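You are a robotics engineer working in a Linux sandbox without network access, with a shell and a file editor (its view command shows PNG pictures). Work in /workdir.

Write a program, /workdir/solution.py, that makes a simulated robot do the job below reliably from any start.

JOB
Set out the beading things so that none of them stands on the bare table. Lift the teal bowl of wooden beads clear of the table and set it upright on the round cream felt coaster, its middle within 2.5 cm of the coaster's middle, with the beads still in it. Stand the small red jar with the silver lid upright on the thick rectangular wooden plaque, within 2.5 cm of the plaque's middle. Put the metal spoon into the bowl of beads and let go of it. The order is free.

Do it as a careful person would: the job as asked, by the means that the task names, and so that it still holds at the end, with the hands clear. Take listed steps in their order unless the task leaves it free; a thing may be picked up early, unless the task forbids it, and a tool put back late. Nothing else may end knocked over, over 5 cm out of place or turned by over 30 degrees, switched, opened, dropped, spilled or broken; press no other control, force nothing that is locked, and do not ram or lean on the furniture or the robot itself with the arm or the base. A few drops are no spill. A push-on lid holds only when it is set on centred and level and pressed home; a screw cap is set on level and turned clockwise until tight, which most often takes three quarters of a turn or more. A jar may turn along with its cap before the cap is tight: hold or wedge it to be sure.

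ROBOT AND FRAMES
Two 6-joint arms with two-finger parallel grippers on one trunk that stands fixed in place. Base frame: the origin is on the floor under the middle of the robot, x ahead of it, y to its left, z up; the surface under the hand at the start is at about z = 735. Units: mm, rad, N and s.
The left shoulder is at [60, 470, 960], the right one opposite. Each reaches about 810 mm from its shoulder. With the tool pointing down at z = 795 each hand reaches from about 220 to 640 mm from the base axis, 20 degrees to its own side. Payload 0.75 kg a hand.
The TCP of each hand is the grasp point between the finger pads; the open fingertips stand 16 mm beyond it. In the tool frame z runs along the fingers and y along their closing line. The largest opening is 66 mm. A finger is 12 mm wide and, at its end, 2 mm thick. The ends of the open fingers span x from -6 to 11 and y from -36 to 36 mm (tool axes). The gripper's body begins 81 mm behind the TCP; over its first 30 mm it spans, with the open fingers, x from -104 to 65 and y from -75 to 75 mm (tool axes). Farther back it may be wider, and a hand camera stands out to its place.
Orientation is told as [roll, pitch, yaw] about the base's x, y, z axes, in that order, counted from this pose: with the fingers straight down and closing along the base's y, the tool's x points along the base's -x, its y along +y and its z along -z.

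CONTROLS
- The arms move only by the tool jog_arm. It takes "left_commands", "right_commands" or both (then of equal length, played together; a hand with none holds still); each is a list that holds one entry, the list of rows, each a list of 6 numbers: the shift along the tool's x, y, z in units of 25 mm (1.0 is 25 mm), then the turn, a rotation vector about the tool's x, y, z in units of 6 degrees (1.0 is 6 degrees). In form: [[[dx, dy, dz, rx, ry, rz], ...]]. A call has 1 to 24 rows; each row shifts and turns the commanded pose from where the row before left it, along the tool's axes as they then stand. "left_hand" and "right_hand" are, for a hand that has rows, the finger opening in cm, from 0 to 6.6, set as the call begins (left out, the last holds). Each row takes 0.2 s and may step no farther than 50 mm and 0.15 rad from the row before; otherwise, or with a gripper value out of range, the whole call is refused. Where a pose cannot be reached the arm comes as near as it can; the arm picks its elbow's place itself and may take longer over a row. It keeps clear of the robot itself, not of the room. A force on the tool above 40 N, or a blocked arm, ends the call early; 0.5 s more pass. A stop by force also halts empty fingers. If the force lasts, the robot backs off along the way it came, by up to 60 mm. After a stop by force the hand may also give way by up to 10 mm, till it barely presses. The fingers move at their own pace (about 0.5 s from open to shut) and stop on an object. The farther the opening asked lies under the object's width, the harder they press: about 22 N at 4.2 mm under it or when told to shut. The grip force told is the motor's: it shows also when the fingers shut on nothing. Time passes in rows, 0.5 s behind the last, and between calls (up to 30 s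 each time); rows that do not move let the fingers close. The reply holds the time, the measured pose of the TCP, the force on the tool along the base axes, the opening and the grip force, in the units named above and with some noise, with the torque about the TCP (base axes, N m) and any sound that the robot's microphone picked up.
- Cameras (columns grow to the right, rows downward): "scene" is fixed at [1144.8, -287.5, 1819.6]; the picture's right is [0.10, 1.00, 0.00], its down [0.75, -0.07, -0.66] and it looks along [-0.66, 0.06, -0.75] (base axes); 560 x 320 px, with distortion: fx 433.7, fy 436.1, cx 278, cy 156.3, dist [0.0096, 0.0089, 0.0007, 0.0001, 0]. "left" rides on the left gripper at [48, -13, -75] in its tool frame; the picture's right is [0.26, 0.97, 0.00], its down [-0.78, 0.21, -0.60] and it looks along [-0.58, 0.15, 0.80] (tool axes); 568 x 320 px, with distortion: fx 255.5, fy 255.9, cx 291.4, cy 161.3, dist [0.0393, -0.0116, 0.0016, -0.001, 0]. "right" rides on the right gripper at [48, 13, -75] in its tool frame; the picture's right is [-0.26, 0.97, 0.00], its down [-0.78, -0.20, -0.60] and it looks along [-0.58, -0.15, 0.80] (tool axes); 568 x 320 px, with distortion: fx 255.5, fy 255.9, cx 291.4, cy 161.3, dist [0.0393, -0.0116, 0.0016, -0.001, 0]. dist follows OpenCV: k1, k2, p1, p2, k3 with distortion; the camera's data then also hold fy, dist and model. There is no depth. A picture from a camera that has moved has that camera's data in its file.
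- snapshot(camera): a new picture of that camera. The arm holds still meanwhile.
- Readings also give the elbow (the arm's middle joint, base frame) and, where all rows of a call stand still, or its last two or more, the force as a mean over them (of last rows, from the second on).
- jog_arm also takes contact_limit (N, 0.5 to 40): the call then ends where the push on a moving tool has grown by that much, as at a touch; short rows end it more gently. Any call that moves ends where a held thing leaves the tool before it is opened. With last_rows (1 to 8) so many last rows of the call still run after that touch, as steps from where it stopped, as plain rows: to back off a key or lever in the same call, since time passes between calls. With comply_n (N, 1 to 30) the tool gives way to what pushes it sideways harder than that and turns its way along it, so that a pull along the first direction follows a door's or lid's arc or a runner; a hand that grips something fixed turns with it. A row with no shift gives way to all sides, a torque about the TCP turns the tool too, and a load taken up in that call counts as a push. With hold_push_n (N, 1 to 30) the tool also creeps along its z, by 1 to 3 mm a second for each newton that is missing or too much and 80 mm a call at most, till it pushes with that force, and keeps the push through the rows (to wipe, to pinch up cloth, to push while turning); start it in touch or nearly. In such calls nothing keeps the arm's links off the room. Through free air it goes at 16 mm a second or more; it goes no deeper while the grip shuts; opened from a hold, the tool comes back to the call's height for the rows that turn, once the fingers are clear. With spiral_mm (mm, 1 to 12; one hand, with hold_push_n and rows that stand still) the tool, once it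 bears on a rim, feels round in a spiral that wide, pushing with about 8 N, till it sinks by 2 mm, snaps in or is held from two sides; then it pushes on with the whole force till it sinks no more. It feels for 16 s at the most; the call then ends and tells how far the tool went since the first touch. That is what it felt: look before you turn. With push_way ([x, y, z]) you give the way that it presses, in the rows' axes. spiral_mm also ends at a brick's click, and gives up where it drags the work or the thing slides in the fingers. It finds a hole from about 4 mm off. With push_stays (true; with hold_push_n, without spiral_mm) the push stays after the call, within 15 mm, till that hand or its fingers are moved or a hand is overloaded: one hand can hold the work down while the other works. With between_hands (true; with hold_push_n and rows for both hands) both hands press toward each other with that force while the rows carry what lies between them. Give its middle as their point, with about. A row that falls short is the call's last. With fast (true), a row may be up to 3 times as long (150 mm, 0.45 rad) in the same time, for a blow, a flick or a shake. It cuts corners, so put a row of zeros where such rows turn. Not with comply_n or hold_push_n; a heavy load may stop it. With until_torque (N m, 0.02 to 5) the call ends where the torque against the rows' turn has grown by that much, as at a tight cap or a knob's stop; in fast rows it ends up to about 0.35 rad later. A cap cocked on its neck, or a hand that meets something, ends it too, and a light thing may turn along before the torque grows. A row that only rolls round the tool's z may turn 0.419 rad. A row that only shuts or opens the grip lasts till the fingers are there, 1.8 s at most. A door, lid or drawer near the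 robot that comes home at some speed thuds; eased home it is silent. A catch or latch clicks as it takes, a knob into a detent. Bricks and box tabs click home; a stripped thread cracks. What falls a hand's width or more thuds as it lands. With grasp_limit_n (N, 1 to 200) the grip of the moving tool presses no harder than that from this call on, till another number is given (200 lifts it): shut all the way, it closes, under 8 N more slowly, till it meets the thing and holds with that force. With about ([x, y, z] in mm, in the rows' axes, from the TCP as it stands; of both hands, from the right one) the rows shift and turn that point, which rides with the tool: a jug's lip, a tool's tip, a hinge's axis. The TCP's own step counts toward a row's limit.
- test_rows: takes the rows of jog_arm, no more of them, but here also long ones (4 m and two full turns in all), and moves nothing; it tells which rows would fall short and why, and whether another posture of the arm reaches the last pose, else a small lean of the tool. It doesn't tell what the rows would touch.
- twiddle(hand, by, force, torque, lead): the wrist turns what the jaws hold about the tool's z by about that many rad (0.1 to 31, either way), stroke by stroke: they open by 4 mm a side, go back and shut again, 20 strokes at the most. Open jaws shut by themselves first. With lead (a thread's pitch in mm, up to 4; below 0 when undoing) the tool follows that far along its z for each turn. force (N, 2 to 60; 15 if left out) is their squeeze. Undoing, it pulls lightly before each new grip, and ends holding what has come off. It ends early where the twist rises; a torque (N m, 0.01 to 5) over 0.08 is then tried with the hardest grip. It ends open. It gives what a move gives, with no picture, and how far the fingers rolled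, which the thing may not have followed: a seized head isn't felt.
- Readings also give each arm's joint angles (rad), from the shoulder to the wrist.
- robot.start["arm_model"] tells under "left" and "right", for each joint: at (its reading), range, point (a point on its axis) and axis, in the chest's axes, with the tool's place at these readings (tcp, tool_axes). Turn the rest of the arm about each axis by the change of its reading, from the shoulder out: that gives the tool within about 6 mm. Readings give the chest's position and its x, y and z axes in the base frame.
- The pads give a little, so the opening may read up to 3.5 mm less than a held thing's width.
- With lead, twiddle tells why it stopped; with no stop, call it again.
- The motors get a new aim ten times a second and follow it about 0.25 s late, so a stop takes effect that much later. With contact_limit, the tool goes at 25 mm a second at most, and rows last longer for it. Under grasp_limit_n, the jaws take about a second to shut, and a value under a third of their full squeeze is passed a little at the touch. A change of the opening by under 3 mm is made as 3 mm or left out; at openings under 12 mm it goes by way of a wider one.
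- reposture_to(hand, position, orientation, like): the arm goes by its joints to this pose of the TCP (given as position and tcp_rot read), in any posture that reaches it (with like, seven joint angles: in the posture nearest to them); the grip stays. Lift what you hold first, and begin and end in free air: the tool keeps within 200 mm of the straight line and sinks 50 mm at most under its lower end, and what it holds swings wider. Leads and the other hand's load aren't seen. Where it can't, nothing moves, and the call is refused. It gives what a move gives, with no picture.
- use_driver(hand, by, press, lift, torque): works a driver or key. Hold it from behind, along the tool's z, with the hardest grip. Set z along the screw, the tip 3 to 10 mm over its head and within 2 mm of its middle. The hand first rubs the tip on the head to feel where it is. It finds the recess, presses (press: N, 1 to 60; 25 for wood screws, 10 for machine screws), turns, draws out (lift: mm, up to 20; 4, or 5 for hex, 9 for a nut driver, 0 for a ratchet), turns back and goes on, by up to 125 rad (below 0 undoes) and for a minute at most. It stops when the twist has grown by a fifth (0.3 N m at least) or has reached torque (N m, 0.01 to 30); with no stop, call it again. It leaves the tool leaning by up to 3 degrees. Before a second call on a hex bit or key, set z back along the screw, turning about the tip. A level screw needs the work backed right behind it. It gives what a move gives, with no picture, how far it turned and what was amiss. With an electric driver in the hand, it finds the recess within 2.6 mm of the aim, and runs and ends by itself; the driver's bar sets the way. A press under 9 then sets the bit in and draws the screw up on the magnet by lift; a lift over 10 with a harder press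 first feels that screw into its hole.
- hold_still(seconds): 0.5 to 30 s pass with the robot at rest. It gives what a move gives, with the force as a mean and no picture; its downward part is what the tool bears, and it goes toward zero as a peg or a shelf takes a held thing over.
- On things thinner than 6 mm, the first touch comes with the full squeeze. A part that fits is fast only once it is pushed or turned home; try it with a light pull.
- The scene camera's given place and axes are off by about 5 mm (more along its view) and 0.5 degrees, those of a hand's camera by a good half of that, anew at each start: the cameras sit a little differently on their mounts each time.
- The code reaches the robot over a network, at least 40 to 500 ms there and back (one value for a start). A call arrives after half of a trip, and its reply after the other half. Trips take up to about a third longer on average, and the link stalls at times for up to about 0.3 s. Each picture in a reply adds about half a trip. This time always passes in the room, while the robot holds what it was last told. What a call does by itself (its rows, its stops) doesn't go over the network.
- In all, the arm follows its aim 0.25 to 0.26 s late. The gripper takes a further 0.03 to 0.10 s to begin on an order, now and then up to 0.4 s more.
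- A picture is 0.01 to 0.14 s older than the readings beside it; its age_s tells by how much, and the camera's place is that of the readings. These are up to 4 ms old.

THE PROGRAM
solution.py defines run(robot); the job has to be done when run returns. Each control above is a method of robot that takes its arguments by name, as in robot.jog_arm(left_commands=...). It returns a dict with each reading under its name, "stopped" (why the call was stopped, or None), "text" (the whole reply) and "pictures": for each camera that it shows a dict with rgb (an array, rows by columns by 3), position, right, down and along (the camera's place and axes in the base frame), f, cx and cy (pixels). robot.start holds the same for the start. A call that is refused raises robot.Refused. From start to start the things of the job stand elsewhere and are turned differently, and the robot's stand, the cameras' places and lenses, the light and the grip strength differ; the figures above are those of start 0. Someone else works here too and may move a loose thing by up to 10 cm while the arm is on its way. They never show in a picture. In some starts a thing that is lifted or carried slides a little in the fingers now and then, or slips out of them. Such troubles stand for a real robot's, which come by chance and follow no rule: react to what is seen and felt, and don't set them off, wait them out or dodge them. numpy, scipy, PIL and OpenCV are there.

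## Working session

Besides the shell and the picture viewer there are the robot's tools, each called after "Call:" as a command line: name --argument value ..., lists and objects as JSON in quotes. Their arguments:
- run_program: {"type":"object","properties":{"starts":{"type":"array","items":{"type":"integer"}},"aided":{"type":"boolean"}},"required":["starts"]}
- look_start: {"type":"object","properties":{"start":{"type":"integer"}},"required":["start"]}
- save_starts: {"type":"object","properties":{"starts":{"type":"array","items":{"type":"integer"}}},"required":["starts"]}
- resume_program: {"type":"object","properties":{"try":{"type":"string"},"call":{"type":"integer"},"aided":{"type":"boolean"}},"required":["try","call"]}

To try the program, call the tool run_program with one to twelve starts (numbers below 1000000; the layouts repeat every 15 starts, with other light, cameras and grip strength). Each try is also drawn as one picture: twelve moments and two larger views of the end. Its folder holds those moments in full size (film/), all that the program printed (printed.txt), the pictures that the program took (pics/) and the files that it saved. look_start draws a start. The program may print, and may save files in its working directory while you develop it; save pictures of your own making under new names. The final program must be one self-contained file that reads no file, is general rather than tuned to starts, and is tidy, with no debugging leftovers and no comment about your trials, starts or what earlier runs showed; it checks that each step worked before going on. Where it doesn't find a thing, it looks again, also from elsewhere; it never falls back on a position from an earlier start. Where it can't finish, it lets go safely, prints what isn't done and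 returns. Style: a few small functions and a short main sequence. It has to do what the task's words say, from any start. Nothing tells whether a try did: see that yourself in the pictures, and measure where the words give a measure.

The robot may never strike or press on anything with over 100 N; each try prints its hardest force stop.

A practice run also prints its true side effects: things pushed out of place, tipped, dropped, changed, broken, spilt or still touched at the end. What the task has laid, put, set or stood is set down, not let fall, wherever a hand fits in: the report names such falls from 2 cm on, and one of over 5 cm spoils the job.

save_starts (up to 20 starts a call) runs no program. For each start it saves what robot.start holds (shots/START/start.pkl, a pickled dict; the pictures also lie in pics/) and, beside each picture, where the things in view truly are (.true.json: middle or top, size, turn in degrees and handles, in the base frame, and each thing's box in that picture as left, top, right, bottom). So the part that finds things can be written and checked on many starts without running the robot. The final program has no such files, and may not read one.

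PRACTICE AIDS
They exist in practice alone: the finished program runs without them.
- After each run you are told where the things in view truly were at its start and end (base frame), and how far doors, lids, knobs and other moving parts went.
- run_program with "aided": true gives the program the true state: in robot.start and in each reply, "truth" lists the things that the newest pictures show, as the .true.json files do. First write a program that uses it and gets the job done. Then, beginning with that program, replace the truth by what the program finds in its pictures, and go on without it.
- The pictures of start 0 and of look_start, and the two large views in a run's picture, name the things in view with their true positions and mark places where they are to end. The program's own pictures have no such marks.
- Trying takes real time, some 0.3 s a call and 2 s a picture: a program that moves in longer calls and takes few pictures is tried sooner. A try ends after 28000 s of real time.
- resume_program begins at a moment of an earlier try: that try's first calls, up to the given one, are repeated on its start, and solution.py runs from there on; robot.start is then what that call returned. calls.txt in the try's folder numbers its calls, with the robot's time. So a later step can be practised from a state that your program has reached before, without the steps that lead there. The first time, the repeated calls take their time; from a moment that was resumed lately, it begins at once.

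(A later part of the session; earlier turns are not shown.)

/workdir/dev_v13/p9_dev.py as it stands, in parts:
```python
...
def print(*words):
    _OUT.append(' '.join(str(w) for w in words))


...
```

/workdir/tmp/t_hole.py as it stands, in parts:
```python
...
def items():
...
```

View /workdir/tmp/ends.png

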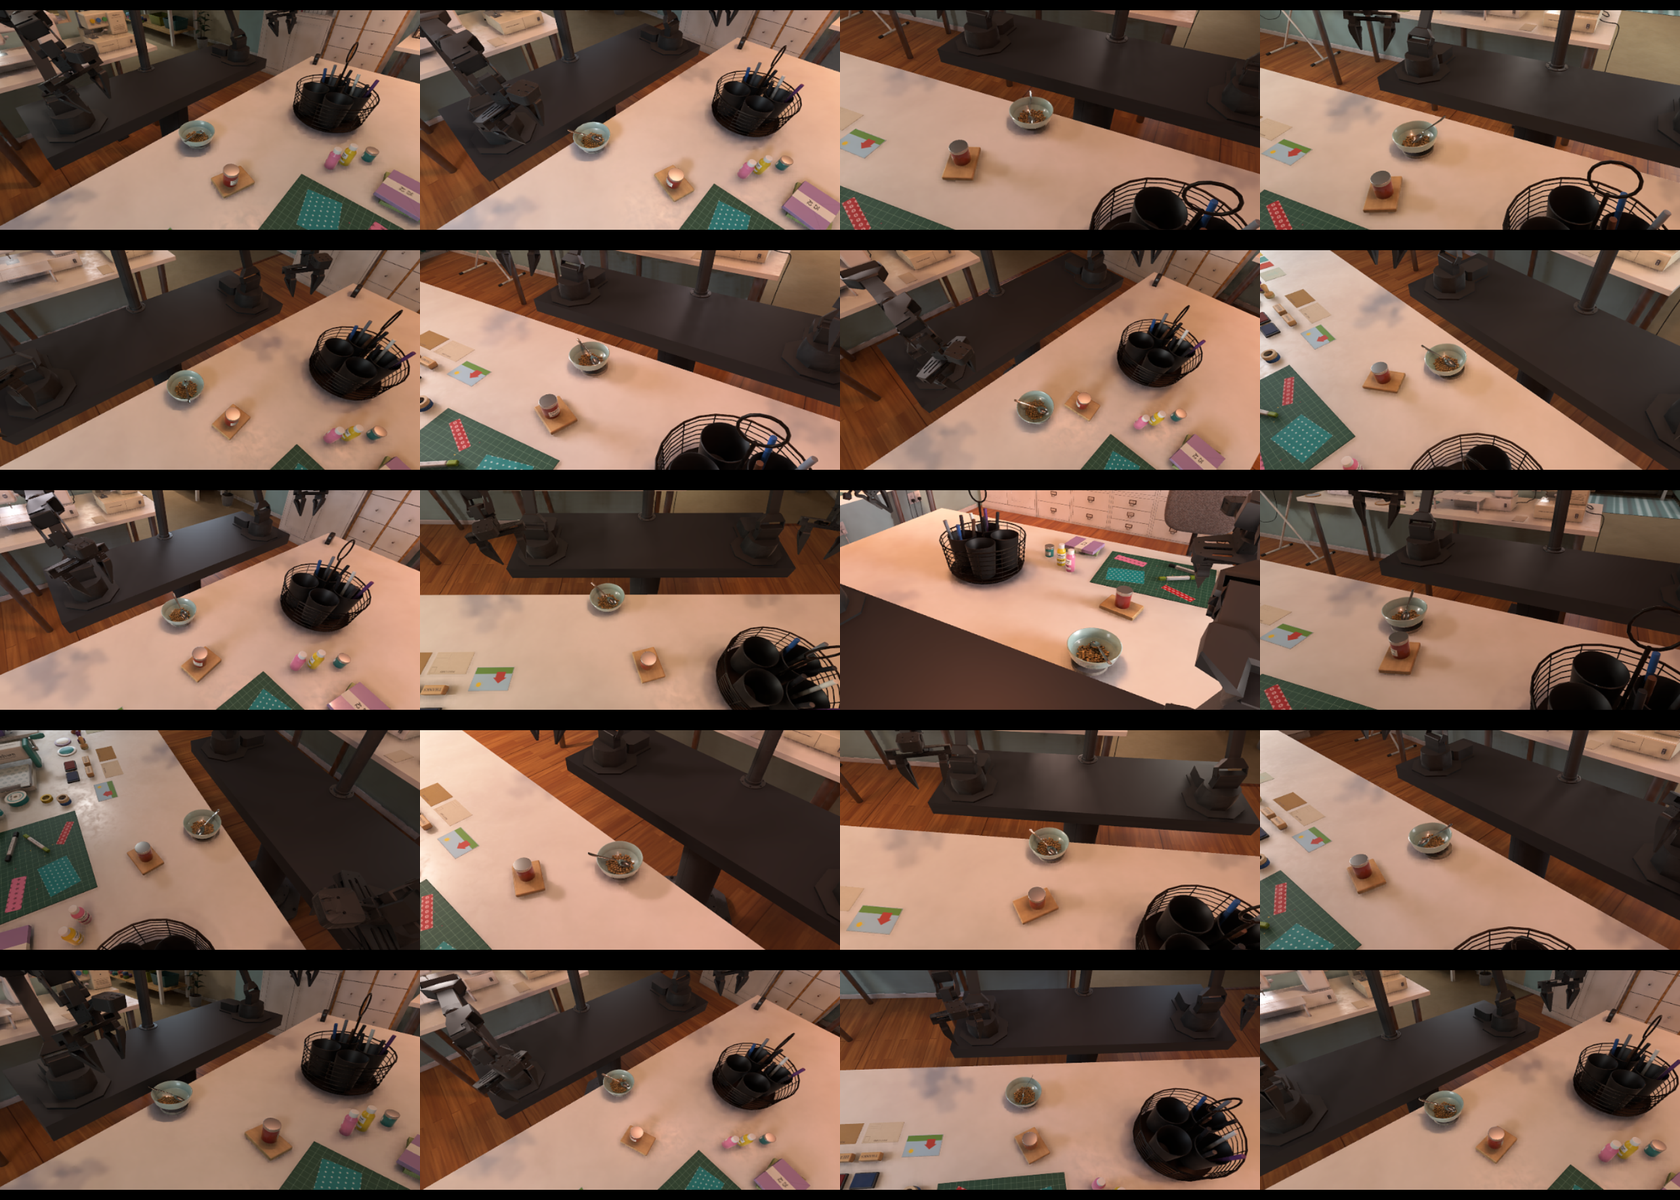

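View /workdir/runs/053_start198/film.png

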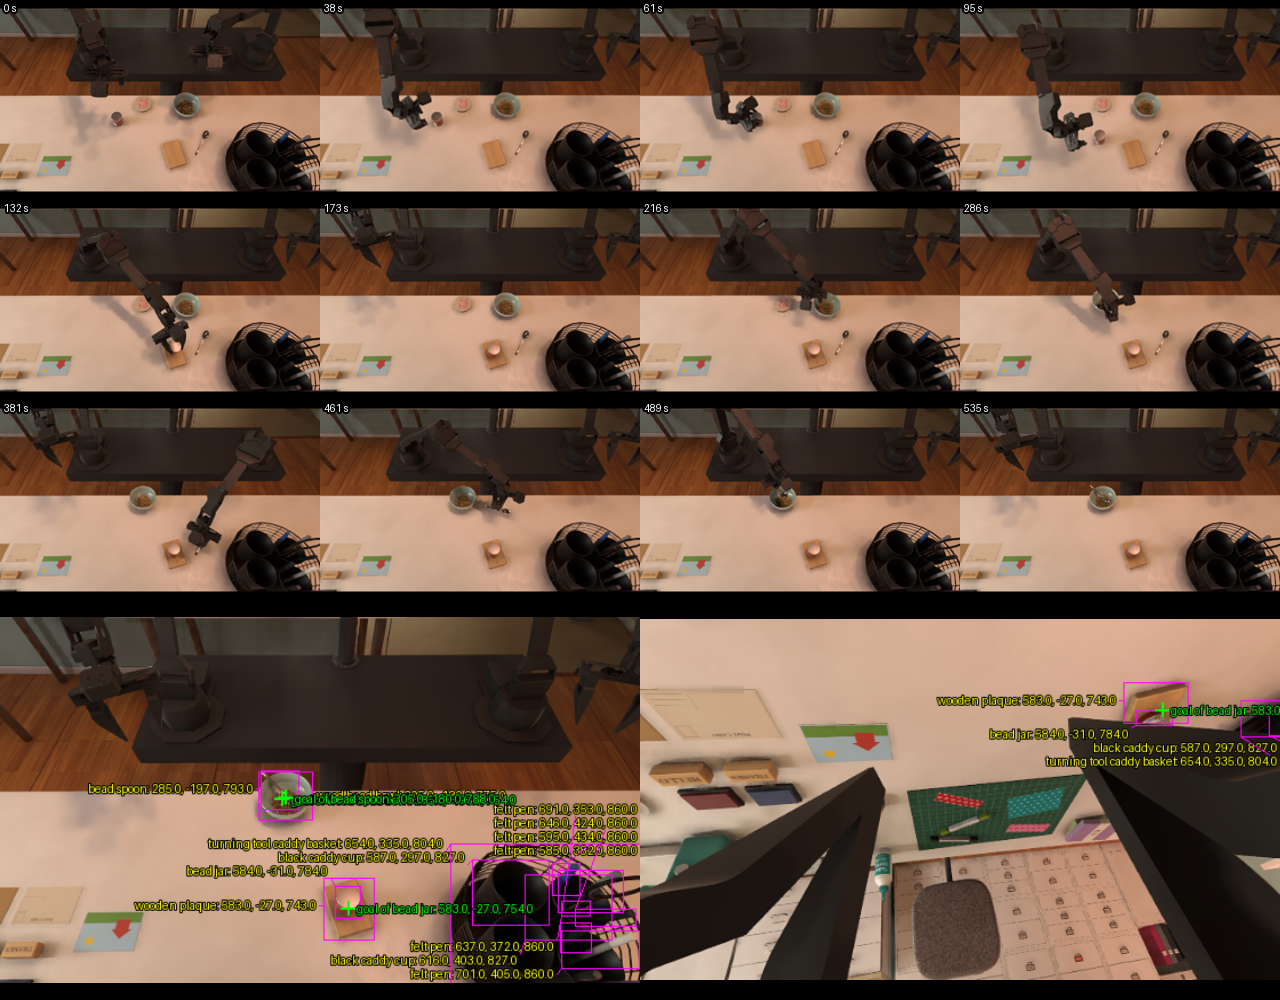

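View /workdir/runs/053_start205/film.png

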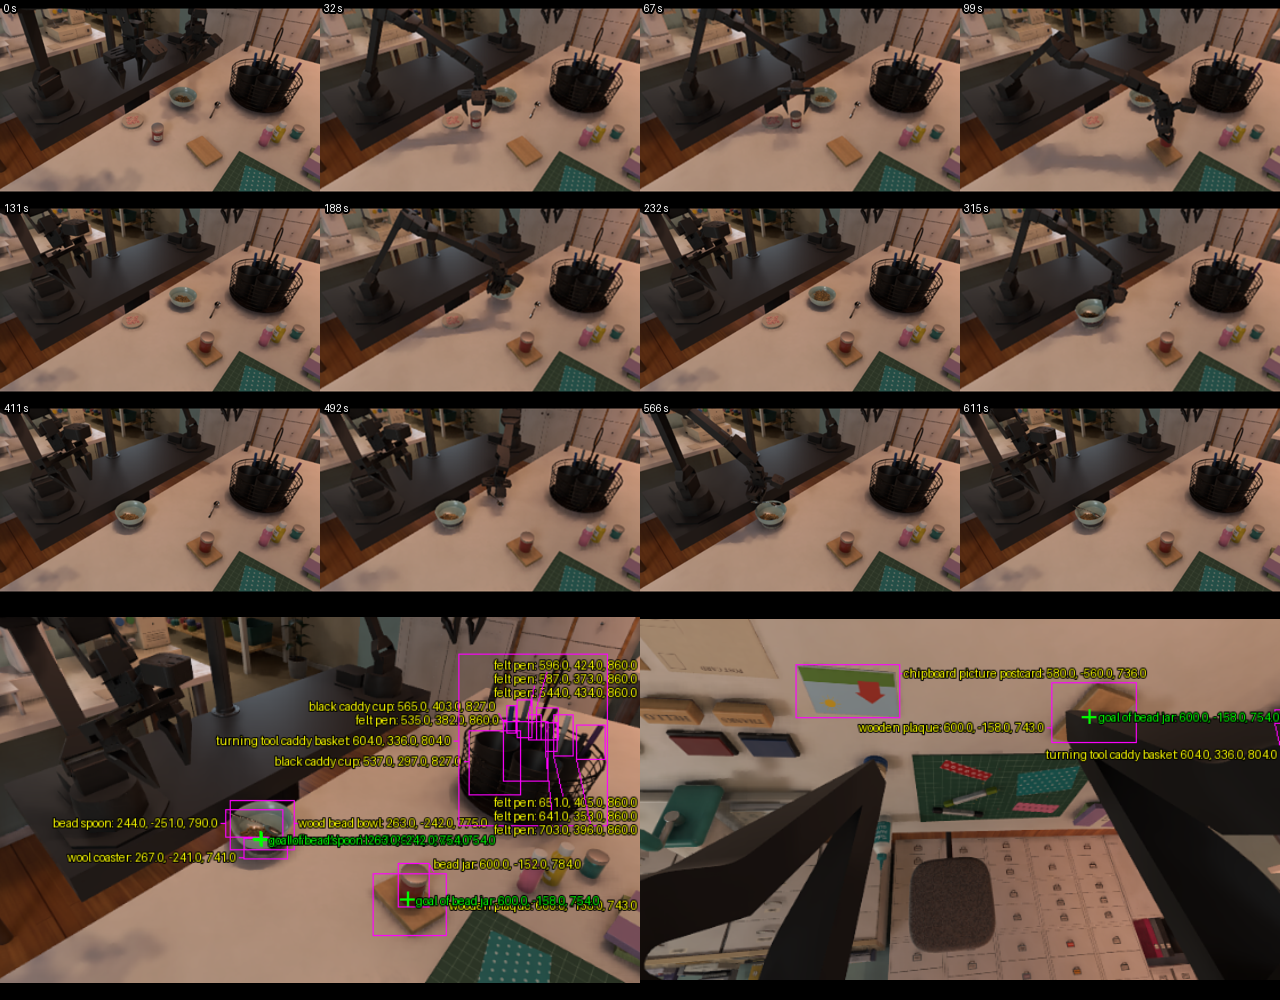

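View /workdir/runs/053_start204/film.png

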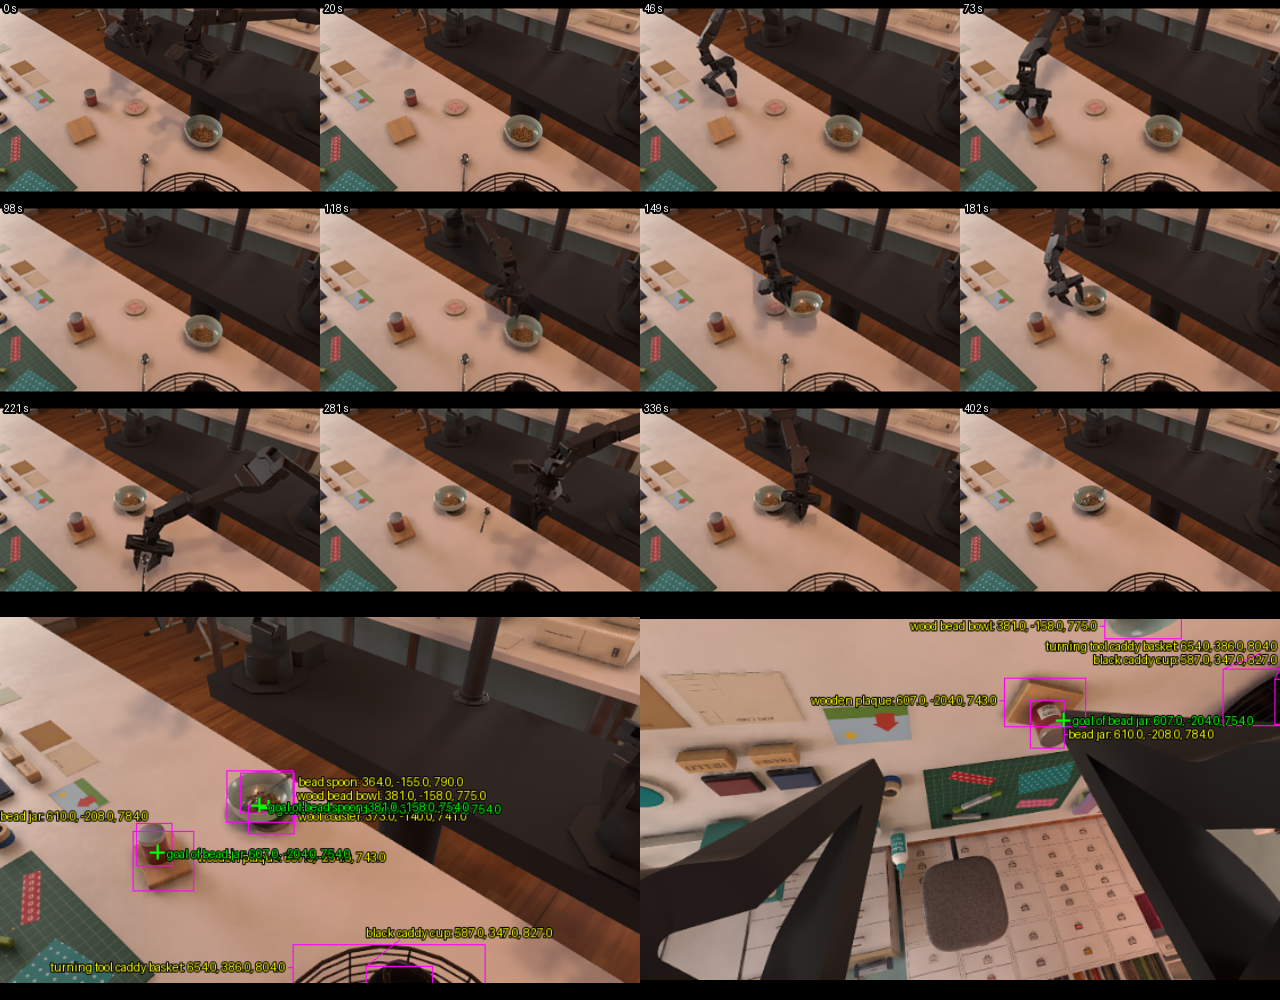

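Call:
run_program --starts '[209,210,211,212,213,214,215,216,217,218,219,220]'

```text
start 209: the program ran to its end; ended at 460 s after 381 calls; force stops 0; side effects: none; picture: runs/054_start209/film.png
truly, at the start (base frame, mm): wood bead bowl middle [264.0, 133.0, 763.0], turned -111.0 degrees; wool coaster middle [342.0, -192.0, 741.0], turned 86.0 degrees; bead jar middle [377.0, -299.0, 768.0], turned 57.0 degrees; wooden plaque middle [585.0, -165.0, 743.0], turned -115.0 degrees; bead spoon middle [593.0, -9.0, 742.0], turned 139.0 degrees; black caddy cup middle [537.0, 297.0, 827.0], turned -90.0 degrees; felt pen middle [535.0, 382.0, 860.0], turned -90.0 degrees; black caddy cup middle [643.0, 268.0, 827.0], turned -90.0 degrees; felt pen middle [587.0, 372.0, 860.0], turned -91.0 degrees; turning tool caddy basket middle [604.0, 335.0, 804.0], turned to -0.0 degrees (shut 0.0, open 360.0); felt pen middle [641.0, 353.0, 860.0], turned -90.0 degrees; felt pen middle [545.0, 434.0, 860.0], turned -91.0 degrees
truly, at the end (base frame, mm): wood bead bowl middle [343.0, -209.0, 775.0], turned -56.0 degrees; wool coaster middle [342.0, -192.0, 741.0], turned 86.0 degrees; bead jar middle [591.0, -169.0, 784.0], turned -34.0 degrees; wooden plaque middle [585.0, -165.0, 743.0], turned -115.0 degrees; bead spoon middle [325.0, -223.0, 791.0], turned 49.0 degrees; felt pen middle [545.0, 434.0, 860.0], turned -91.0 degrees; felt pen middle [535.0, 382.0, 860.0], turned -90.0 degrees; felt pen middle [596.0, 424.0, 860.0], turned -90.0 degrees; felt pen middle [587.0, 372.0, 860.0], turned -91.0 degrees; black caddy cup middle [566.0, 403.0, 827.0], turned -90.0 degrees; black caddy cup middle [537.0, 297.0, 827.0], turned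 -90.0 degrees; felt pen middle [651.0, 405.0, 860.0], turned -91.0 degrees; felt pen middle [641.0, 353.0, 860.0], turned -90.0 degrees; turning tool caddy basket middle [604.0, 335.0, 804.0], turned to -0.0 degrees (shut 0.0, open 360.0); chipboard picture postcard middle [580.0, -560.0, 736.0], turned -90.0 degrees; black caddy cup middle [672.0, 374.0, 827.0], turned -90.0 degrees
truly, parts that move: turning tool caddy basket turns from 0 (shut) to 360 (open) degrees: -0 at the start, -0 to -0 on the way, -0 at the end

start 210: the program ran to its end; ended at 410 s after 253 calls; force stops 0; side effects: none; picture: runs/054_start210/film.png
truly, at the start (base frame, mm): wood bead bowl middle [299.0, -23.0, 763.0], turned 97.0 degrees; wool coaster middle [448.0, -294.0, 741.0], turned 2.0 degrees; bead jar middle [460.0, -418.0, 768.0], turned 44.0 degrees; wooden plaque middle [547.0, -147.0, 743.0], turned -171.0 degrees; bead spoon middle [424.0, -110.0, 742.0], turned -96.0 degrees; black caddy cup middle [537.0, 197.0, 827.0], turned -90.0 degrees; felt pen middle [535.0, 282.0, 860.0], turned -90.0 degrees; felt pen middle [587.0, 273.0, 860.0], turned -90.0 degrees; black caddy cup middle [643.0, 168.0, 827.0], turned -90.0 degrees; turning tool caddy basket middle [604.0, 236.0, 804.0], turned to -0.0 degrees (shut 0.0, open 360.0); felt pen middle [544.0, 334.0, 860.0], turned -90.0 degrees; felt pen middle [641.0, 253.0, 860.0], turned -90.0 degrees; black caddy cup middle [565.0, 303.0, 827.0], turned -90.0 degrees; felt pen middle [596.0, 324.0, 860.0], turned -90.0 degrees; felt pen middle [693.0, 244.0, 860.0], turned -90.0 degrees; felt pen middle [651.0, 305.0, 860.0], turned -90.0 degrees
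truly, at the end (base frame, mm): wood bead bowl middle [439.0, -302.0, 775.0], turned 101.0 degrees; wool coaster middle [448.0, -293.0, 741.0], turned 2.0 degrees; bead jar middle [544.0, -144.0, 784.0], turned -176.0 degrees; wooden plaque middle [547.0, -147.0, 743.0], turned -171.0 degrees; bead spoon middle [423.0, -309.0, 790.0], turned 30.0 degrees; felt pen middle [544.0, 334.0, 860.0], turned -90.0 degrees; felt pen middle [535.0, 282.0, 860.0], turned -90.0 degrees; felt pen middle [596.0, 324.0, 860.0], turned -90.0 degrees; black caddy cup middle [565.0, 303.0, 827.0], turned -90.0 degrees; felt pen middle [587.0, 273.0, 860.0], turned -90.0 degrees; felt pen middle [651.0, 305.0, 860.0], turned -90.0 degrees; black caddy cup middle [537.0, 197.0, 827.0], turned -90.0 degrees; felt pen middle [641.0, 253.0, 860.0], turned -90.0 degrees; turning tool caddy basket middle [604.0, 236.0, 804.0], turned to -0.0 degrees (shut 0.0, open 360.0)
truly, parts that move: turning tool caddy basket turns from 0 (shut) to 360 (open) degrees: -0 at the start, -0 to -0 on the way, -0 at the end
Trying again: the jar is not where it should be

start 211: the program ran to its end; ended at 273 s after 229 calls; force stops 0; side effects: none; picture: runs/054_start211/film.png
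truly, at the start (base frame, mm): wood bead bowl middle [326.0, 11.0, 763.0], turned -151.0 degrees; wool coaster middle [325.0, -173.0, 741.0], turned 108.0 degrees; bead jar middle [328.0, -291.0, 768.0], turned 145.0 degrees; wooden plaque middle [523.0, -280.0, 743.0], turned 125.0 degrees; bead spoon middle [568.0, -46.0, 742.0], turned 5.0 degrees; black caddy cup middle [537.0, 197.0, 827.0], turned -90.0 degrees; felt pen middle [535.0, 282.0, 860.0], turned -90.0 degrees; black caddy cup middle [643.0, 168.0, 827.0], turned -90.0 degrees; turning tool caddy basket middle [604.0, 236.0, 804.0], turned to -0.0 degrees (shut 0.0, open 360.0); felt pen middle [544.0, 334.0, 860.0], turned -90.0 degrees; felt pen middle [641.0, 253.0, 860.0], turned -90.0 degrees; black caddy cup middle [565.0, 303.0, 827.0], turned -90.0 degrees; felt pen middle [693.0, 244.0, 860.0], turned -90.0 degrees; paper offcut middle [770.0, -460.0, 739.0], its own corners [[781.0, -399.0, 738.0], [732.0, -509.0, 738.0], [759.0, -521.0, 738.0], [808.0, -411.0, 738.0]], 100% lying open
truly, at the end (base frame, mm): wood bead bowl middle [327.0, -179.0, 775.0], turned -72.0 degrees; wool coaster middle [325.0, -173.0, 741.0], turned 108.0 degrees; bead jar middle [521.0, -283.0, 784.0], turned 130.0 degrees; wooden plaque middle [523.0, -280.0, 743.0], turned 126.0 degrees; bead spoon middle [332.0, -211.0, 793.0], turned 104.0 degrees; felt pen middle [544.0, 334.0, 860.0], turned -90.0 degrees; felt pen middle [535.0, 282.0, 860.0], turned -90.0 degrees; black caddy cup middle [565.0, 303.0, 827.0], turned -90.0 degrees; black caddy cup middle [537.0, 197.0, 827.0], turned -90.0 degrees; felt pen middle [641.0, 253.0, 860.0], turned -90.0 degrees; turning tool caddy basket middle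 [604.0, 236.0, 804.0], turned to -0.0 degrees (shut 0.0, open 360.0)
truly, parts that move: turning tool caddy basket turns from 0 (shut) to 360 (open) degrees: -0 at the start, -0 to -0 on the way, -0 at the end

start 212: the program ran to its end; ended at 343 s after 233 calls; force stops 0; side effects: none; picture: runs/054_start212/film.png
truly, at the start (base frame, mm): wood bead bowl middle [348.0, 48.0, 763.0], turned -63.0 degrees; wool coaster middle [321.0, -213.0, 741.0], turned -146.0 degrees; bead jar middle [400.0, -335.0, 768.0], turned -38.0 degrees; wooden plaque middle [555.0, -266.0, 743.0], turned 100.0 degrees; bead spoon middle [521.0, -1.0, 742.0], turned 106.0 degrees; black caddy cup middle [537.0, 247.0, 827.0], turned -90.0 degrees; felt pen middle [535.0, 332.0, 860.0], turned -90.0 degrees
truly, at the end (base frame, mm): wood bead bowl middle [322.0, -217.0, 775.0], turned -35.0 degrees; wool coaster middle [321.0, -213.0, 741.0], turned -146.0 degrees; bead jar middle [552.0, -269.0, 784.0], turned 36.0 degrees; wooden plaque middle [555.0, -266.0, 743.0], turned 100.0 degrees; bead spoon middle [306.0, -213.0, 791.0], turned -12.0 degrees; felt pen middle [544.0, 384.0, 860.0], turned -91.0 degrees; felt pen middle [535.0, 332.0, 860.0], turned -90.0 degrees; felt pen middle [587.0, 322.0, 860.0], turned -91.0 degrees; black caddy cup middle [566.0, 353.0, 827.0], turned -90.0 degrees; black caddy cup middle [537.0, 247.0, 827.0], turned -90.0 degrees; felt pen middle [641.0, 303.0, 860.0], turned -90.0 degrees; turning tool caddy basket middle [604.0, 285.0, 804.0], turned to -0.0 degrees (shut 0.0, open 360.0); felt pen middle [703.0, 345.0, 860.0], turned -90.0 degrees; black caddy cup middle [672.0, 324.0, 827.0],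 turned -90.0 degrees; felt pen middle [693.0, 294.0, 860.0], turned -91.0 degrees; chipboard picture postcard middle [580.0, -610.0, 736.0], turned -90.0 degrees
truly, parts that move: turning tool caddy basket turns from 0 (shut) to 360 (open) degrees: -0 at the start, -0 to -0 on the way, -0 at the end
Trying again: stopped in row 1 (right hand): the held thing left the tool; the commanded pose is now the measured one

start 213: the program ran to its end; ended at 356 s after 326 calls; force stops 0; side effects: none; picture: runs/054_start213/film.png
truly, at the start (base frame, mm): wood bead bowl middle [340.0, 50.0, 763.0], turned -146.0 degrees; wool coaster middle [312.0, -185.0, 741.0], turned -180.0 degrees; bead jar middle [419.0, -302.0, 768.0], turned 38.0 degrees; wooden plaque middle [583.0, -27.0, 743.0], turned 16.0 degrees; bead spoon middle [530.0, 110.0, 742.0], turned 148.0 degrees; black caddy cup middle [587.0, 297.0, 827.0], turned -90.0 degrees; felt pen middle [585.0, 382.0, 860.0], turned -90.0 degrees; felt pen middle [637.0, 372.0, 860.0], turned -91.0 degrees; felt pen middle [595.0, 434.0, 860.0], turned -91.0 degrees; black caddy cup middle [693.0, 268.0, 827.0], turned -90.0 degrees
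truly, at the end (base frame, mm): wood bead bowl middle [319.0, -191.0, 775.0], turned -96.0 degrees; wool coaster middle [312.0, -185.0, 741.0], turned -180.0 degrees; bead jar middle [580.0, -29.0, 784.0], turned -37.0 degrees; wooden plaque middle [583.0, -27.0, 743.0], turned 16.0 degrees; bead spoon middle [305.0, -206.0, 791.0], turned 44.0 degrees; felt pen middle [585.0, 382.0, 860.0], turned -90.0 degrees; felt pen middle [595.0, 434.0, 860.0], turned -91.0 degrees; felt pen middle [637.0, 372.0, 860.0], turned -91.0 degrees; black caddy cup middle [616.0, 403.0, 827.0], turned -90.0 degrees; black caddy cup middle [587.0, 297.0, 827.0], turned -90.0 degrees; felt pen middle [691.0, 353.0, 860.0], turned -90.0 degrees; turning tool caddy basket middle [654.0, 335.0, 804.0], turned to -0.0 degrees (shut 0.0, open 360.0)
truly, parts that move: turning tool caddy basket turns from 0 (shut) to 360 (open) degrees: -0 at the start, -0 to -0 on the way, -0 at the end

start 214: the program ran to its end; ended at 369 s after 319 calls; force stops 0; side effects: none; picture: runs/054_start214/film.png
truly, at the start (base frame, mm): wood bead bowl middle [298.0, -53.0, 763.0], turned 6.0 degrees; wool coaster middle [305.0, -221.0, 741.0], turned -180.0 degrees; bead jar middle [387.0, -343.0, 768.0], turned 24.0 degrees; wooden plaque middle [587.0, -216.0, 743.0], turned -100.0 degrees; bead spoon middle [560.0, 134.0, 742.0], turned -131.0 degrees; chipboard picture postcard middle [580.0, -560.0, 736.0], turned -90.0 degrees; black caddy cup middle [537.0, 297.0, 827.0], turned -90.0 degrees
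truly, at the end (base frame, mm): wood bead bowl middle [310.0, -225.0, 775.0], turned 10.0 degrees; wool coaster middle [305.0, -221.0, 741.0], turned -180.0 degrees; bead jar middle [587.0, -213.0, 784.0], turned 132.0 degrees; wooden plaque middle [587.0, -216.0, 743.0], turned -100.0 degrees; bead spoon middle [288.0, -246.0, 793.0], turned 49.0 degrees; felt pen middle [544.0, 434.0, 860.0], turned -90.0 degrees; felt pen middle [535.0, 382.0, 860.0], turned -90.0 degrees; felt pen middle [587.0, 373.0, 860.0], turned -90.0 degrees; felt pen middle [596.0, 424.0, 860.0], turned -90.0 degrees; black caddy cup middle [565.0, 403.0, 827.0], turned -90.0 degrees; black caddy cup middle [537.0, 297.0, 827.0], turned -90.0 degrees; felt pen middle [651.0, 405.0, 860.0], turned -90.0 degrees; felt pen middle [641.0, 353.0, 860.0], turned -90.0 degrees; turning tool caddy basket middle [604.0, 336.0, 804.0], turned to -0.0 degrees (shut 0.0, open 360.0); chipboard picture postcard middle [580.0, -560.0, 736.0], turned -90.0 degrees; felt pen middle [703.0, 396.0, 860.0], turned -90.0 degrees
truly, parts that move: turning tool caddy basket turns from 0 (shut) to 360 (open) degrees: -0 at the start, -0 to -0 on the way, -0 at the end

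start 215: the program ran to its end; ended at 393 s after 325 calls; force stops 0; side effects: none; picture: runs/054_start215/film.png
truly, at the start (base frame, mm): wood bead bowl middle [285.0, -38.0, 763.0], turned 135.0 degrees; wool coaster middle [395.0, -351.0, 741.0], turned 103.0 degrees; bead jar middle [278.0, -415.0, 768.0], turned 141.0 degrees; wooden plaque middle [537.0, -281.0, 743.0], turned 17.0 degrees; bead spoon middle [527.0, 30.0, 742.0], turned -85.0 degrees; black caddy cup middle [537.0, 197.0, 827.0], turned -90.0 degrees; felt pen middle [535.0, 282.0, 860.0], turned -90.0 degrees; black caddy cup middle [643.0, 168.0, 827.0], turned -90.0 degrees; felt pen middle [587.0, 273.0, 860.0], turned -90.0 degrees; turning tool caddy basket middle [604.0, 236.0, 804.0], turned to -0.0 degrees (shut 0.0, open 360.0); felt pen middle [544.0, 334.0, 860.0], turned -90.0 degrees
truly, at the end (base frame, mm): wood bead bowl middle [387.0, -356.0, 775.0], turned 134.0 degrees; wool coaster middle [395.0, -351.0, 741.0], turned 103.0 degrees; bead jar middle [526.0, -274.0, 784.0], turned 5.0 degrees; wooden plaque middle [537.0, -281.0, 743.0], turned 17.0 degrees; bead spoon middle [354.0, -360.0, 793.0], turned 15.0 degrees; felt pen middle [544.0, 334.0, 860.0], turned -90.0 degrees; felt pen middle [535.0, 282.0, 860.0], turned -90.0 degrees; felt pen middle [596.0, 324.0, 860.0], turned -90.0 degrees; black caddy cup middle [565.0, 303.0, 827.0], turned -90.0 degrees; felt pen middle [587.0, 273.0, 860.0], turned -90.0 degrees; felt pen middle [651.0, 305.0, 860.0], turned -90.0 degrees; black caddy cup middle [537.0, 197.0, 827.0], turned -90.0 degrees; felt pen middle [641.0, 253.0, 860.0], turned -90.0 degrees; turning tool caddy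 basket middle [604.0, 236.0, 804.0], turned to -0.0 degrees (shut 0.0, open 360.0)
truly, parts that move: turning tool caddy basket turns from 0 (shut) to 360 (open) degrees: -0 at the start, -0 to -0 on the way, -0 at the end
Trying again: the jar is not where it should be

start 216: the program ran to its end; ended at 402 s after 255 calls; force stops 0; side effects: none; picture: runs/054_start216/film.png
truly, at the start (base frame, mm): wood bead bowl middle [425.0, 157.0, 763.0], turned 83.0 degrees; wool coaster middle [334.0, -93.0, 741.0], turned -17.0 degrees; bead jar middle [525.0, -238.0, 768.0], turned -59.0 degrees; wooden plaque middle [573.0, -57.0, 743.0], turned -76.0 degrees; bead spoon middle [583.0, 160.0, 742.0], turned 66.0 degrees
truly, at the end (base frame, mm): wood bead bowl middle [335.0, -96.0, 775.0], turned -34.0 degrees; wool coaster middle [334.0, -94.0, 741.0], turned -17.0 degrees; bead jar middle [568.0, -51.0, 784.0], turned 20.0 degrees; wooden plaque middle [573.0, -57.0, 743.0], turned -76.0 degrees; bead spoon middle [310.0, -94.0, 791.0], turned 26.0 degrees; felt pen middle [585.0, 432.0, 860.0], turned -90.0 degrees; felt pen middle [594.0, 484.0, 860.0], turned -90.0 degrees; felt pen middle [637.0, 423.0, 860.0], turned -90.0 degrees; black caddy cup middle [587.0, 347.0, 827.0], turned -90.0 degrees; felt pen middle [646.0, 474.0, 860.0], turned -90.0 degrees; black caddy cup middle [615.0, 453.0, 827.0], turned -90.0 degrees; felt pen middle [691.0, 403.0, 860.0], turned -90.0 degrees; turning tool caddy basket middle [654.0, 386.0, 804.0], turned to -0.0 degrees (shut 0.0, open 360.0); felt pen middle [701.0, 455.0, 860.0], turned -90.0 degrees
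truly, parts that move: turning tool caddy basket turns from 0 (shut) to 360 (open) degrees: -0 at the start, -0 to -0 on the way, -0 at the end

start 217: the program ran to its end; ended at 410 s after 310 calls; force stops 0; side effects: none; picture: runs/054_start217/film.png
truly, at the start (base frame, mm): wood bead bowl middle [389.0, 100.0, 763.0], turned -157.0 degrees; wool coaster middle [371.0, -93.0, 741.0], turned 80.0 degrees; bead jar middle [384.0, -213.0, 768.0], turned -56.0 degrees; wooden plaque middle [604.0, -260.0, 743.0], turned -117.0 degrees; bead spoon middle [639.0, -87.0, 742.0], turned -151.0 degrees; black caddy cup middle [637.0, 297.0, 827.0], turned -90.0 degrees; felt pen middle [635.0, 382.0, 860.0], turned -90.0 degrees
truly, at the end (base frame, mm): wood bead bowl middle [374.0, -92.0, 775.0], turned -111.0 degrees; wool coaster middle [371.0, -94.0, 741.0], turned 80.0 degrees; bead jar middle [603.0, -261.0, 784.0], turned -144.0 degrees; wooden plaque middle [604.0, -260.0, 743.0], turned -117.0 degrees; bead spoon middle [388.0, -109.0, 791.0], turned 129.0 degrees; felt pen middle [635.0, 382.0, 860.0], turned -90.0 degrees; felt pen middle [644.0, 434.0, 860.0], turned -90.0 degrees; felt pen middle [687.0, 373.0, 860.0], turned -90.0 degrees; black caddy cup middle [665.0, 403.0, 827.0], turned -90.0 degrees; felt pen middle [696.0, 424.0, 860.0], turned -90.0 degrees; black caddy cup middle [637.0, 297.0, 827.0], turned -90.0 degrees
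truly, parts that move: turning tool caddy basket turns from 0 (shut) to 360 (open) degrees: -0 at the start, -0 to -0 on the way, -0 at the end

start 218: the program ran to its end; ended at 413 s after 335 calls; force stops 0; side effects: none; picture: runs/054_start218/film.png
truly, at the start (base frame, mm): wood bead bowl middle [360.0, 30.0, 763.0], turned 82.0 degrees; wool coaster middle [312.0, -117.0, 741.0], turned 96.0 degrees; bead jar middle [396.0, -288.0, 768.0], turned -141.0 degrees; wooden plaque middle [538.0, -143.0, 743.0], turned 122.0 degrees; bead spoon middle [523.0, 67.0, 742.0], turned 156.0 degrees; black caddy cup middle [587.0, 247.0, 827.0], turned -90.0 degrees
truly, at the end (base frame, mm): wood bead bowl middle [312.0, -126.0, 775.0], turned 117.0 degrees; wool coaster middle [311.0, -117.0, 741.0], turned 96.0 degrees; bead jar middle [536.0, -145.0, 784.0], turned 124.0 degrees; wooden plaque middle [538.0, -143.0, 743.0], turned 122.0 degrees; bead spoon middle [308.0, -145.0, 791.0], turned 60.0 degrees; black caddy cup middle [587.0, 247.0, 827.0], turned -90.0 degrees
truly, parts that move: turning tool caddy basket turns from 0 (shut) to 360 (open) degrees: -0 at the start, -0 to -0 on the way, -0 at the end

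start 219: the program ran to its end; ended at 680 s after 555 calls; force stops 0; side effects: none; picture: runs/054_start219/film.png
truly, at the start (base frame, mm): wood bead bowl middle [311.0, 171.0, 763.0], turned -10.0 degrees; wool coaster middle [373.0, -140.0, 741.0], turned 91.0 degrees; bead jar middle [483.0, -305.0, 768.0], turned -7.0 degrees; wooden plaque middle [607.0, -204.0, 743.0], turned 74.0 degrees; bead spoon middle [566.0, 113.0, 742.0], turned -138.0 degrees
truly, at the end (base frame, mm): wood bead bowl middle [374.0, -144.0, 775.0], turned 16.0 degrees; wool coaster middle [373.0, -139.0, 741.0], turned 92.0 degrees; bead jar middle [605.0, -215.0, 784.0], turned 83.0 degrees; wooden plaque middle [607.0, -204.0, 743.0], turned 74.0 degrees; bead spoon middle [348.0, -144.0, 792.0], turned -5.0 degrees; felt pen middle [585.0, 432.0, 860.0], turned -90.0 degrees; felt pen middle [595.0, 484.0, 860.0], turned -91.0 degrees; black caddy cup middle [587.0, 347.0, 827.0], turned -90.0 degrees; black caddy cup middle [616.0, 453.0, 827.0], turned -90.0 degrees; turning tool caddy basket middle [654.0, 385.0, 804.0], turned to -0.0 degrees (shut 0.0, open 360.0)
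truly, parts that move: turning tool caddy basket turns from 0 (shut) to 360 (open) degrees: -0 at the start, -0 to -0 on the way, -0 at the end
Trying again: stopped in row 3 (right hand): the held thing left the tool; the commanded pose is now the measured one
Trying again: stopped in row 1 (right hand): the held thing left the tool; the commanded pose is now the measured one
Trying again: stopped in row 5 (right hand): the held thing left the tool; the commanded pose is now the measured one
Trying again: stopped in row 3 (right hand): the held thing left the tool; the commanded pose is now the measured one
Trying again: stopped in row 1 (right hand): the held thing left the tool; the commanded pose is now the measured one
Trying again: stopped in row 13 (left hand): the held thing left the tool; the commanded pose is now the measured one

start 220: the program ran to its end; ended at 421 s after 340 calls; force stops 0; side effects: none; picture: runs/054_start220/film.png
truly, at the start (base frame, mm): wood bead bowl middle [345.0, 28.0, 763.0], turned -178.0 degrees; wool coaster middle [267.0, -241.0, 741.0], turned 57.0 degrees; bead jar middle [421.0, -234.0, 768.0], turned 51.0 degrees; wooden plaque middle [600.0, -158.0, 743.0], turned -15.0 degrees; bead spoon middle [497.0, 92.0, 742.0], turned 103.0 degrees; black caddy cup middle [537.0, 297.0, 827.0], turned -90.0 degrees; felt pen middle [535.0, 382.0, 860.0], turned -90.0 degrees; black caddy cup middle [643.0, 268.0, 827.0], turned -90.0 degrees; felt pen middle [587.0, 372.0, 860.0], turned -91.0 degrees; turning tool caddy basket middle [604.0, 335.0, 804.0], turned to -0.0 degrees (shut 0.0, open 360.0); felt pen middle [641.0, 353.0, 860.0], turned -90.0 degrees; felt pen middle [545.0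, 434.0, 860.0], turned -91.0 degrees; black caddy cup middle [566.0, 403.0, 827.0], turned -90.0 degrees; felt pen middle [596.0, 424.0, 860.0], turned -90.0 degrees
truly, at the end (base frame, mm): wood bead bowl middle [266.0, -254.0, 775.0], turned -105.0 degrees; wool coaster middle [267.0, -241.0, 741.0], turned 57.0 degrees; bead jar middle [600.0, -159.0, 784.0], turned 125.0 degrees; wooden plaque middle [600.0, -158.0, 743.0], turned -15.0 degrees; bead spoon middle [284.0, -233.0, 791.0], turned -130.0 degrees; felt pen middle [535.0, 382.0, 860.0], turned -90.0 degrees; felt pen middle [545.0, 434.0, 860.0], turned -91.0 degrees; felt pen middle [587.0, 372.0, 860.0], turned -91.0 degrees; felt pen middle [596.0, 424.0, 860.0], turned -90.0 degrees; black caddy cup middle [566.0, 403.0, 827.0], turned -90.0 degrees; black caddy cup middle [537.0, 297.0, 827.0], turned -90.0 degrees; felt pen middle [651.0, 405.0, 860.0], turned -91.0 degrees; felt pen middle [641.0, 353.0, 860.0], turned -90.0 degrees; turning tool caddy basket middle [604.0, 335.0, 804.0], turned to -0.0 degrees (shut 0.0, open 360.0); chipboard picture postcard middle [580.0, -560.0, 736.0], turned -90.0 degrees; felt pen middle [703.0, 395.0, 860.0], turned -90.0 degrees
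truly, parts that move: turning tool caddy basket turns from 0 (shut) to 360 (open) degrees: -0 at the start, -0 to -0 on the way, -0 at the end
Trying again: stopped in row 10 (right hand): the held thing left the tool; the commanded pose is now the measured one
Trying again: the spoon is not in the fingers
```

```bash
cd /workdir && md5sum solution.py runs/054_start220/solution.py && grep -l "Not done" runs/05[234]_start*/printed.txt; echo "slip-outs:"; grep -c "left the tool" runs/05[234]_start*/printed.txt | grep -v ":0"; echo "empty grips:"; grep -c "not in the fingers" runs/05[234]_start*/printed.txt | grep -v ":0"; echo "not where expected:"; grep -c "not where it should" runs/05[234]_start*/printed.txt | grep -v ":0"; grep -nE "open\(|pickle|json|truth|DEV|print\(" solution.py; python - <<'EOF'
from math import hypot
R={209:((343,-209),(342,-192),(591,-169),(585,-165),(325,-223)),210:((439,-302),(448,-293),(544,-144),(547,-147),(423,-309)),
211:((327,-179),(325,-173),(521,-283),(523,-280),(332,-211)),212:((322,-217),(321,-213),(552,-269),(555,-266),(306,-213)),
213:((319,-191),(312,-185),(580,-29),(583,-27),(305,-206)),214:((310,-225),(305,-221),(587,-213),(587,-216),(288,-246)),
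215:((387,-356),(395,-351),(526,-274),(537,-281),(354,-360)),216:((335,-96),(334,-94),(568,-51),(573,-57),(310,-94)),
217:((374,-92),(371,-94),(603,-261),(604,-260),(388,-109)),218:((312,-126),(311,-117),(536,-145),(538,-143),(308,-145)),
219:((374,-144),(373,-139),(605,-215),(607,-204),(348,-144)),220:((266,-254),(267,-241),(600,-159),(600,-158),(284,-233))}
d=lambda a,b:hypot(a[0]-b[0],a[1]-b[1])
for s,(b,c,j,p,sp) in R.items(): print(s,f"bowl {d(b,c):4.1f} jar {d(j,p):4.1f} spoon {d(sp,b):4.1f}")
from PIL import Image
import glob
fs=sorted(glob.glob('/workdir/runs/054_start*/film'))
W=Image.new('RGB',(3*560,4*320))
for i,f in enumerate(fs):
    W.paste(Image.open(sorted(glob.glob(f+'/*.png'))[-1]).convert('RGB').resize((560,320),Image.LANCZOS),((i%3)*560,(i//3)*320))
W.save('/workdir/tmp/ends.png')
EOF
```

```text
6178633dfd8277a91d0ed5bd90baaa9b  solution.py
6178633dfd8277a91d0ed5bd90baaa9b  runs/054_start220/solution.py
slip-outs:
runs/052_start193/printed.txt:2
runs/053_start198/printed.txt:2
runs/053_start205/printed.txt:1
runs/054_start212/printed.txt:1
runs/054_start219/printed.txt:6
runs/054_start220/printed.txt:1
empty grips:
runs/052_start191/printed.txt:1
runs/053_start197/printed.txt:1
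runs/053_start205/printed.txt:1
runs/054_start220/printed.txt:1
not where expected:
runs/052_start190/printed.txt:1
runs/052_start191/printed.txt:1
runs/052_start193/printed.txt:1
runs/052_start194/printed.txt:1
runs/052_start196/printed.txt:1
runs/053_start205/printed.txt:1
runs/053_start207/printed.txt:1
runs/054_start210/printed.txt:1
runs/054_start215/printed.txt:1
956:            print("Trying again:", trouble)
961:        print("Not done:", ", ".join(room.undone()))
209 bowl 17.0 jar  7.2 spoon 22.8
210 bowl 12.7 jar  4.2 spoon 17.5
211 bowl  6.3 jar  3.6 spoon 32.4
212 bowl  4.1 jar  4.2 spoon 16.5
213 bowl  9.2 jar  3.6 spoon 20.5
214 bowl  6.4 jar  3.0 spoon 30.4
215 bowl  9.4 jar 13.0 spoon 33.2
216 bowl  2.2 jar  7.8 spoon 25.1
217 bowl  3.6 jar  1.4 spoon 22.0
218 bowl  9.1 jar  2.8 spoon 19.4
219 bowl  5.1 jar 11.2 spoon 26.0
220 bowl 13.0 jar  1.0 spoon 27.7
```

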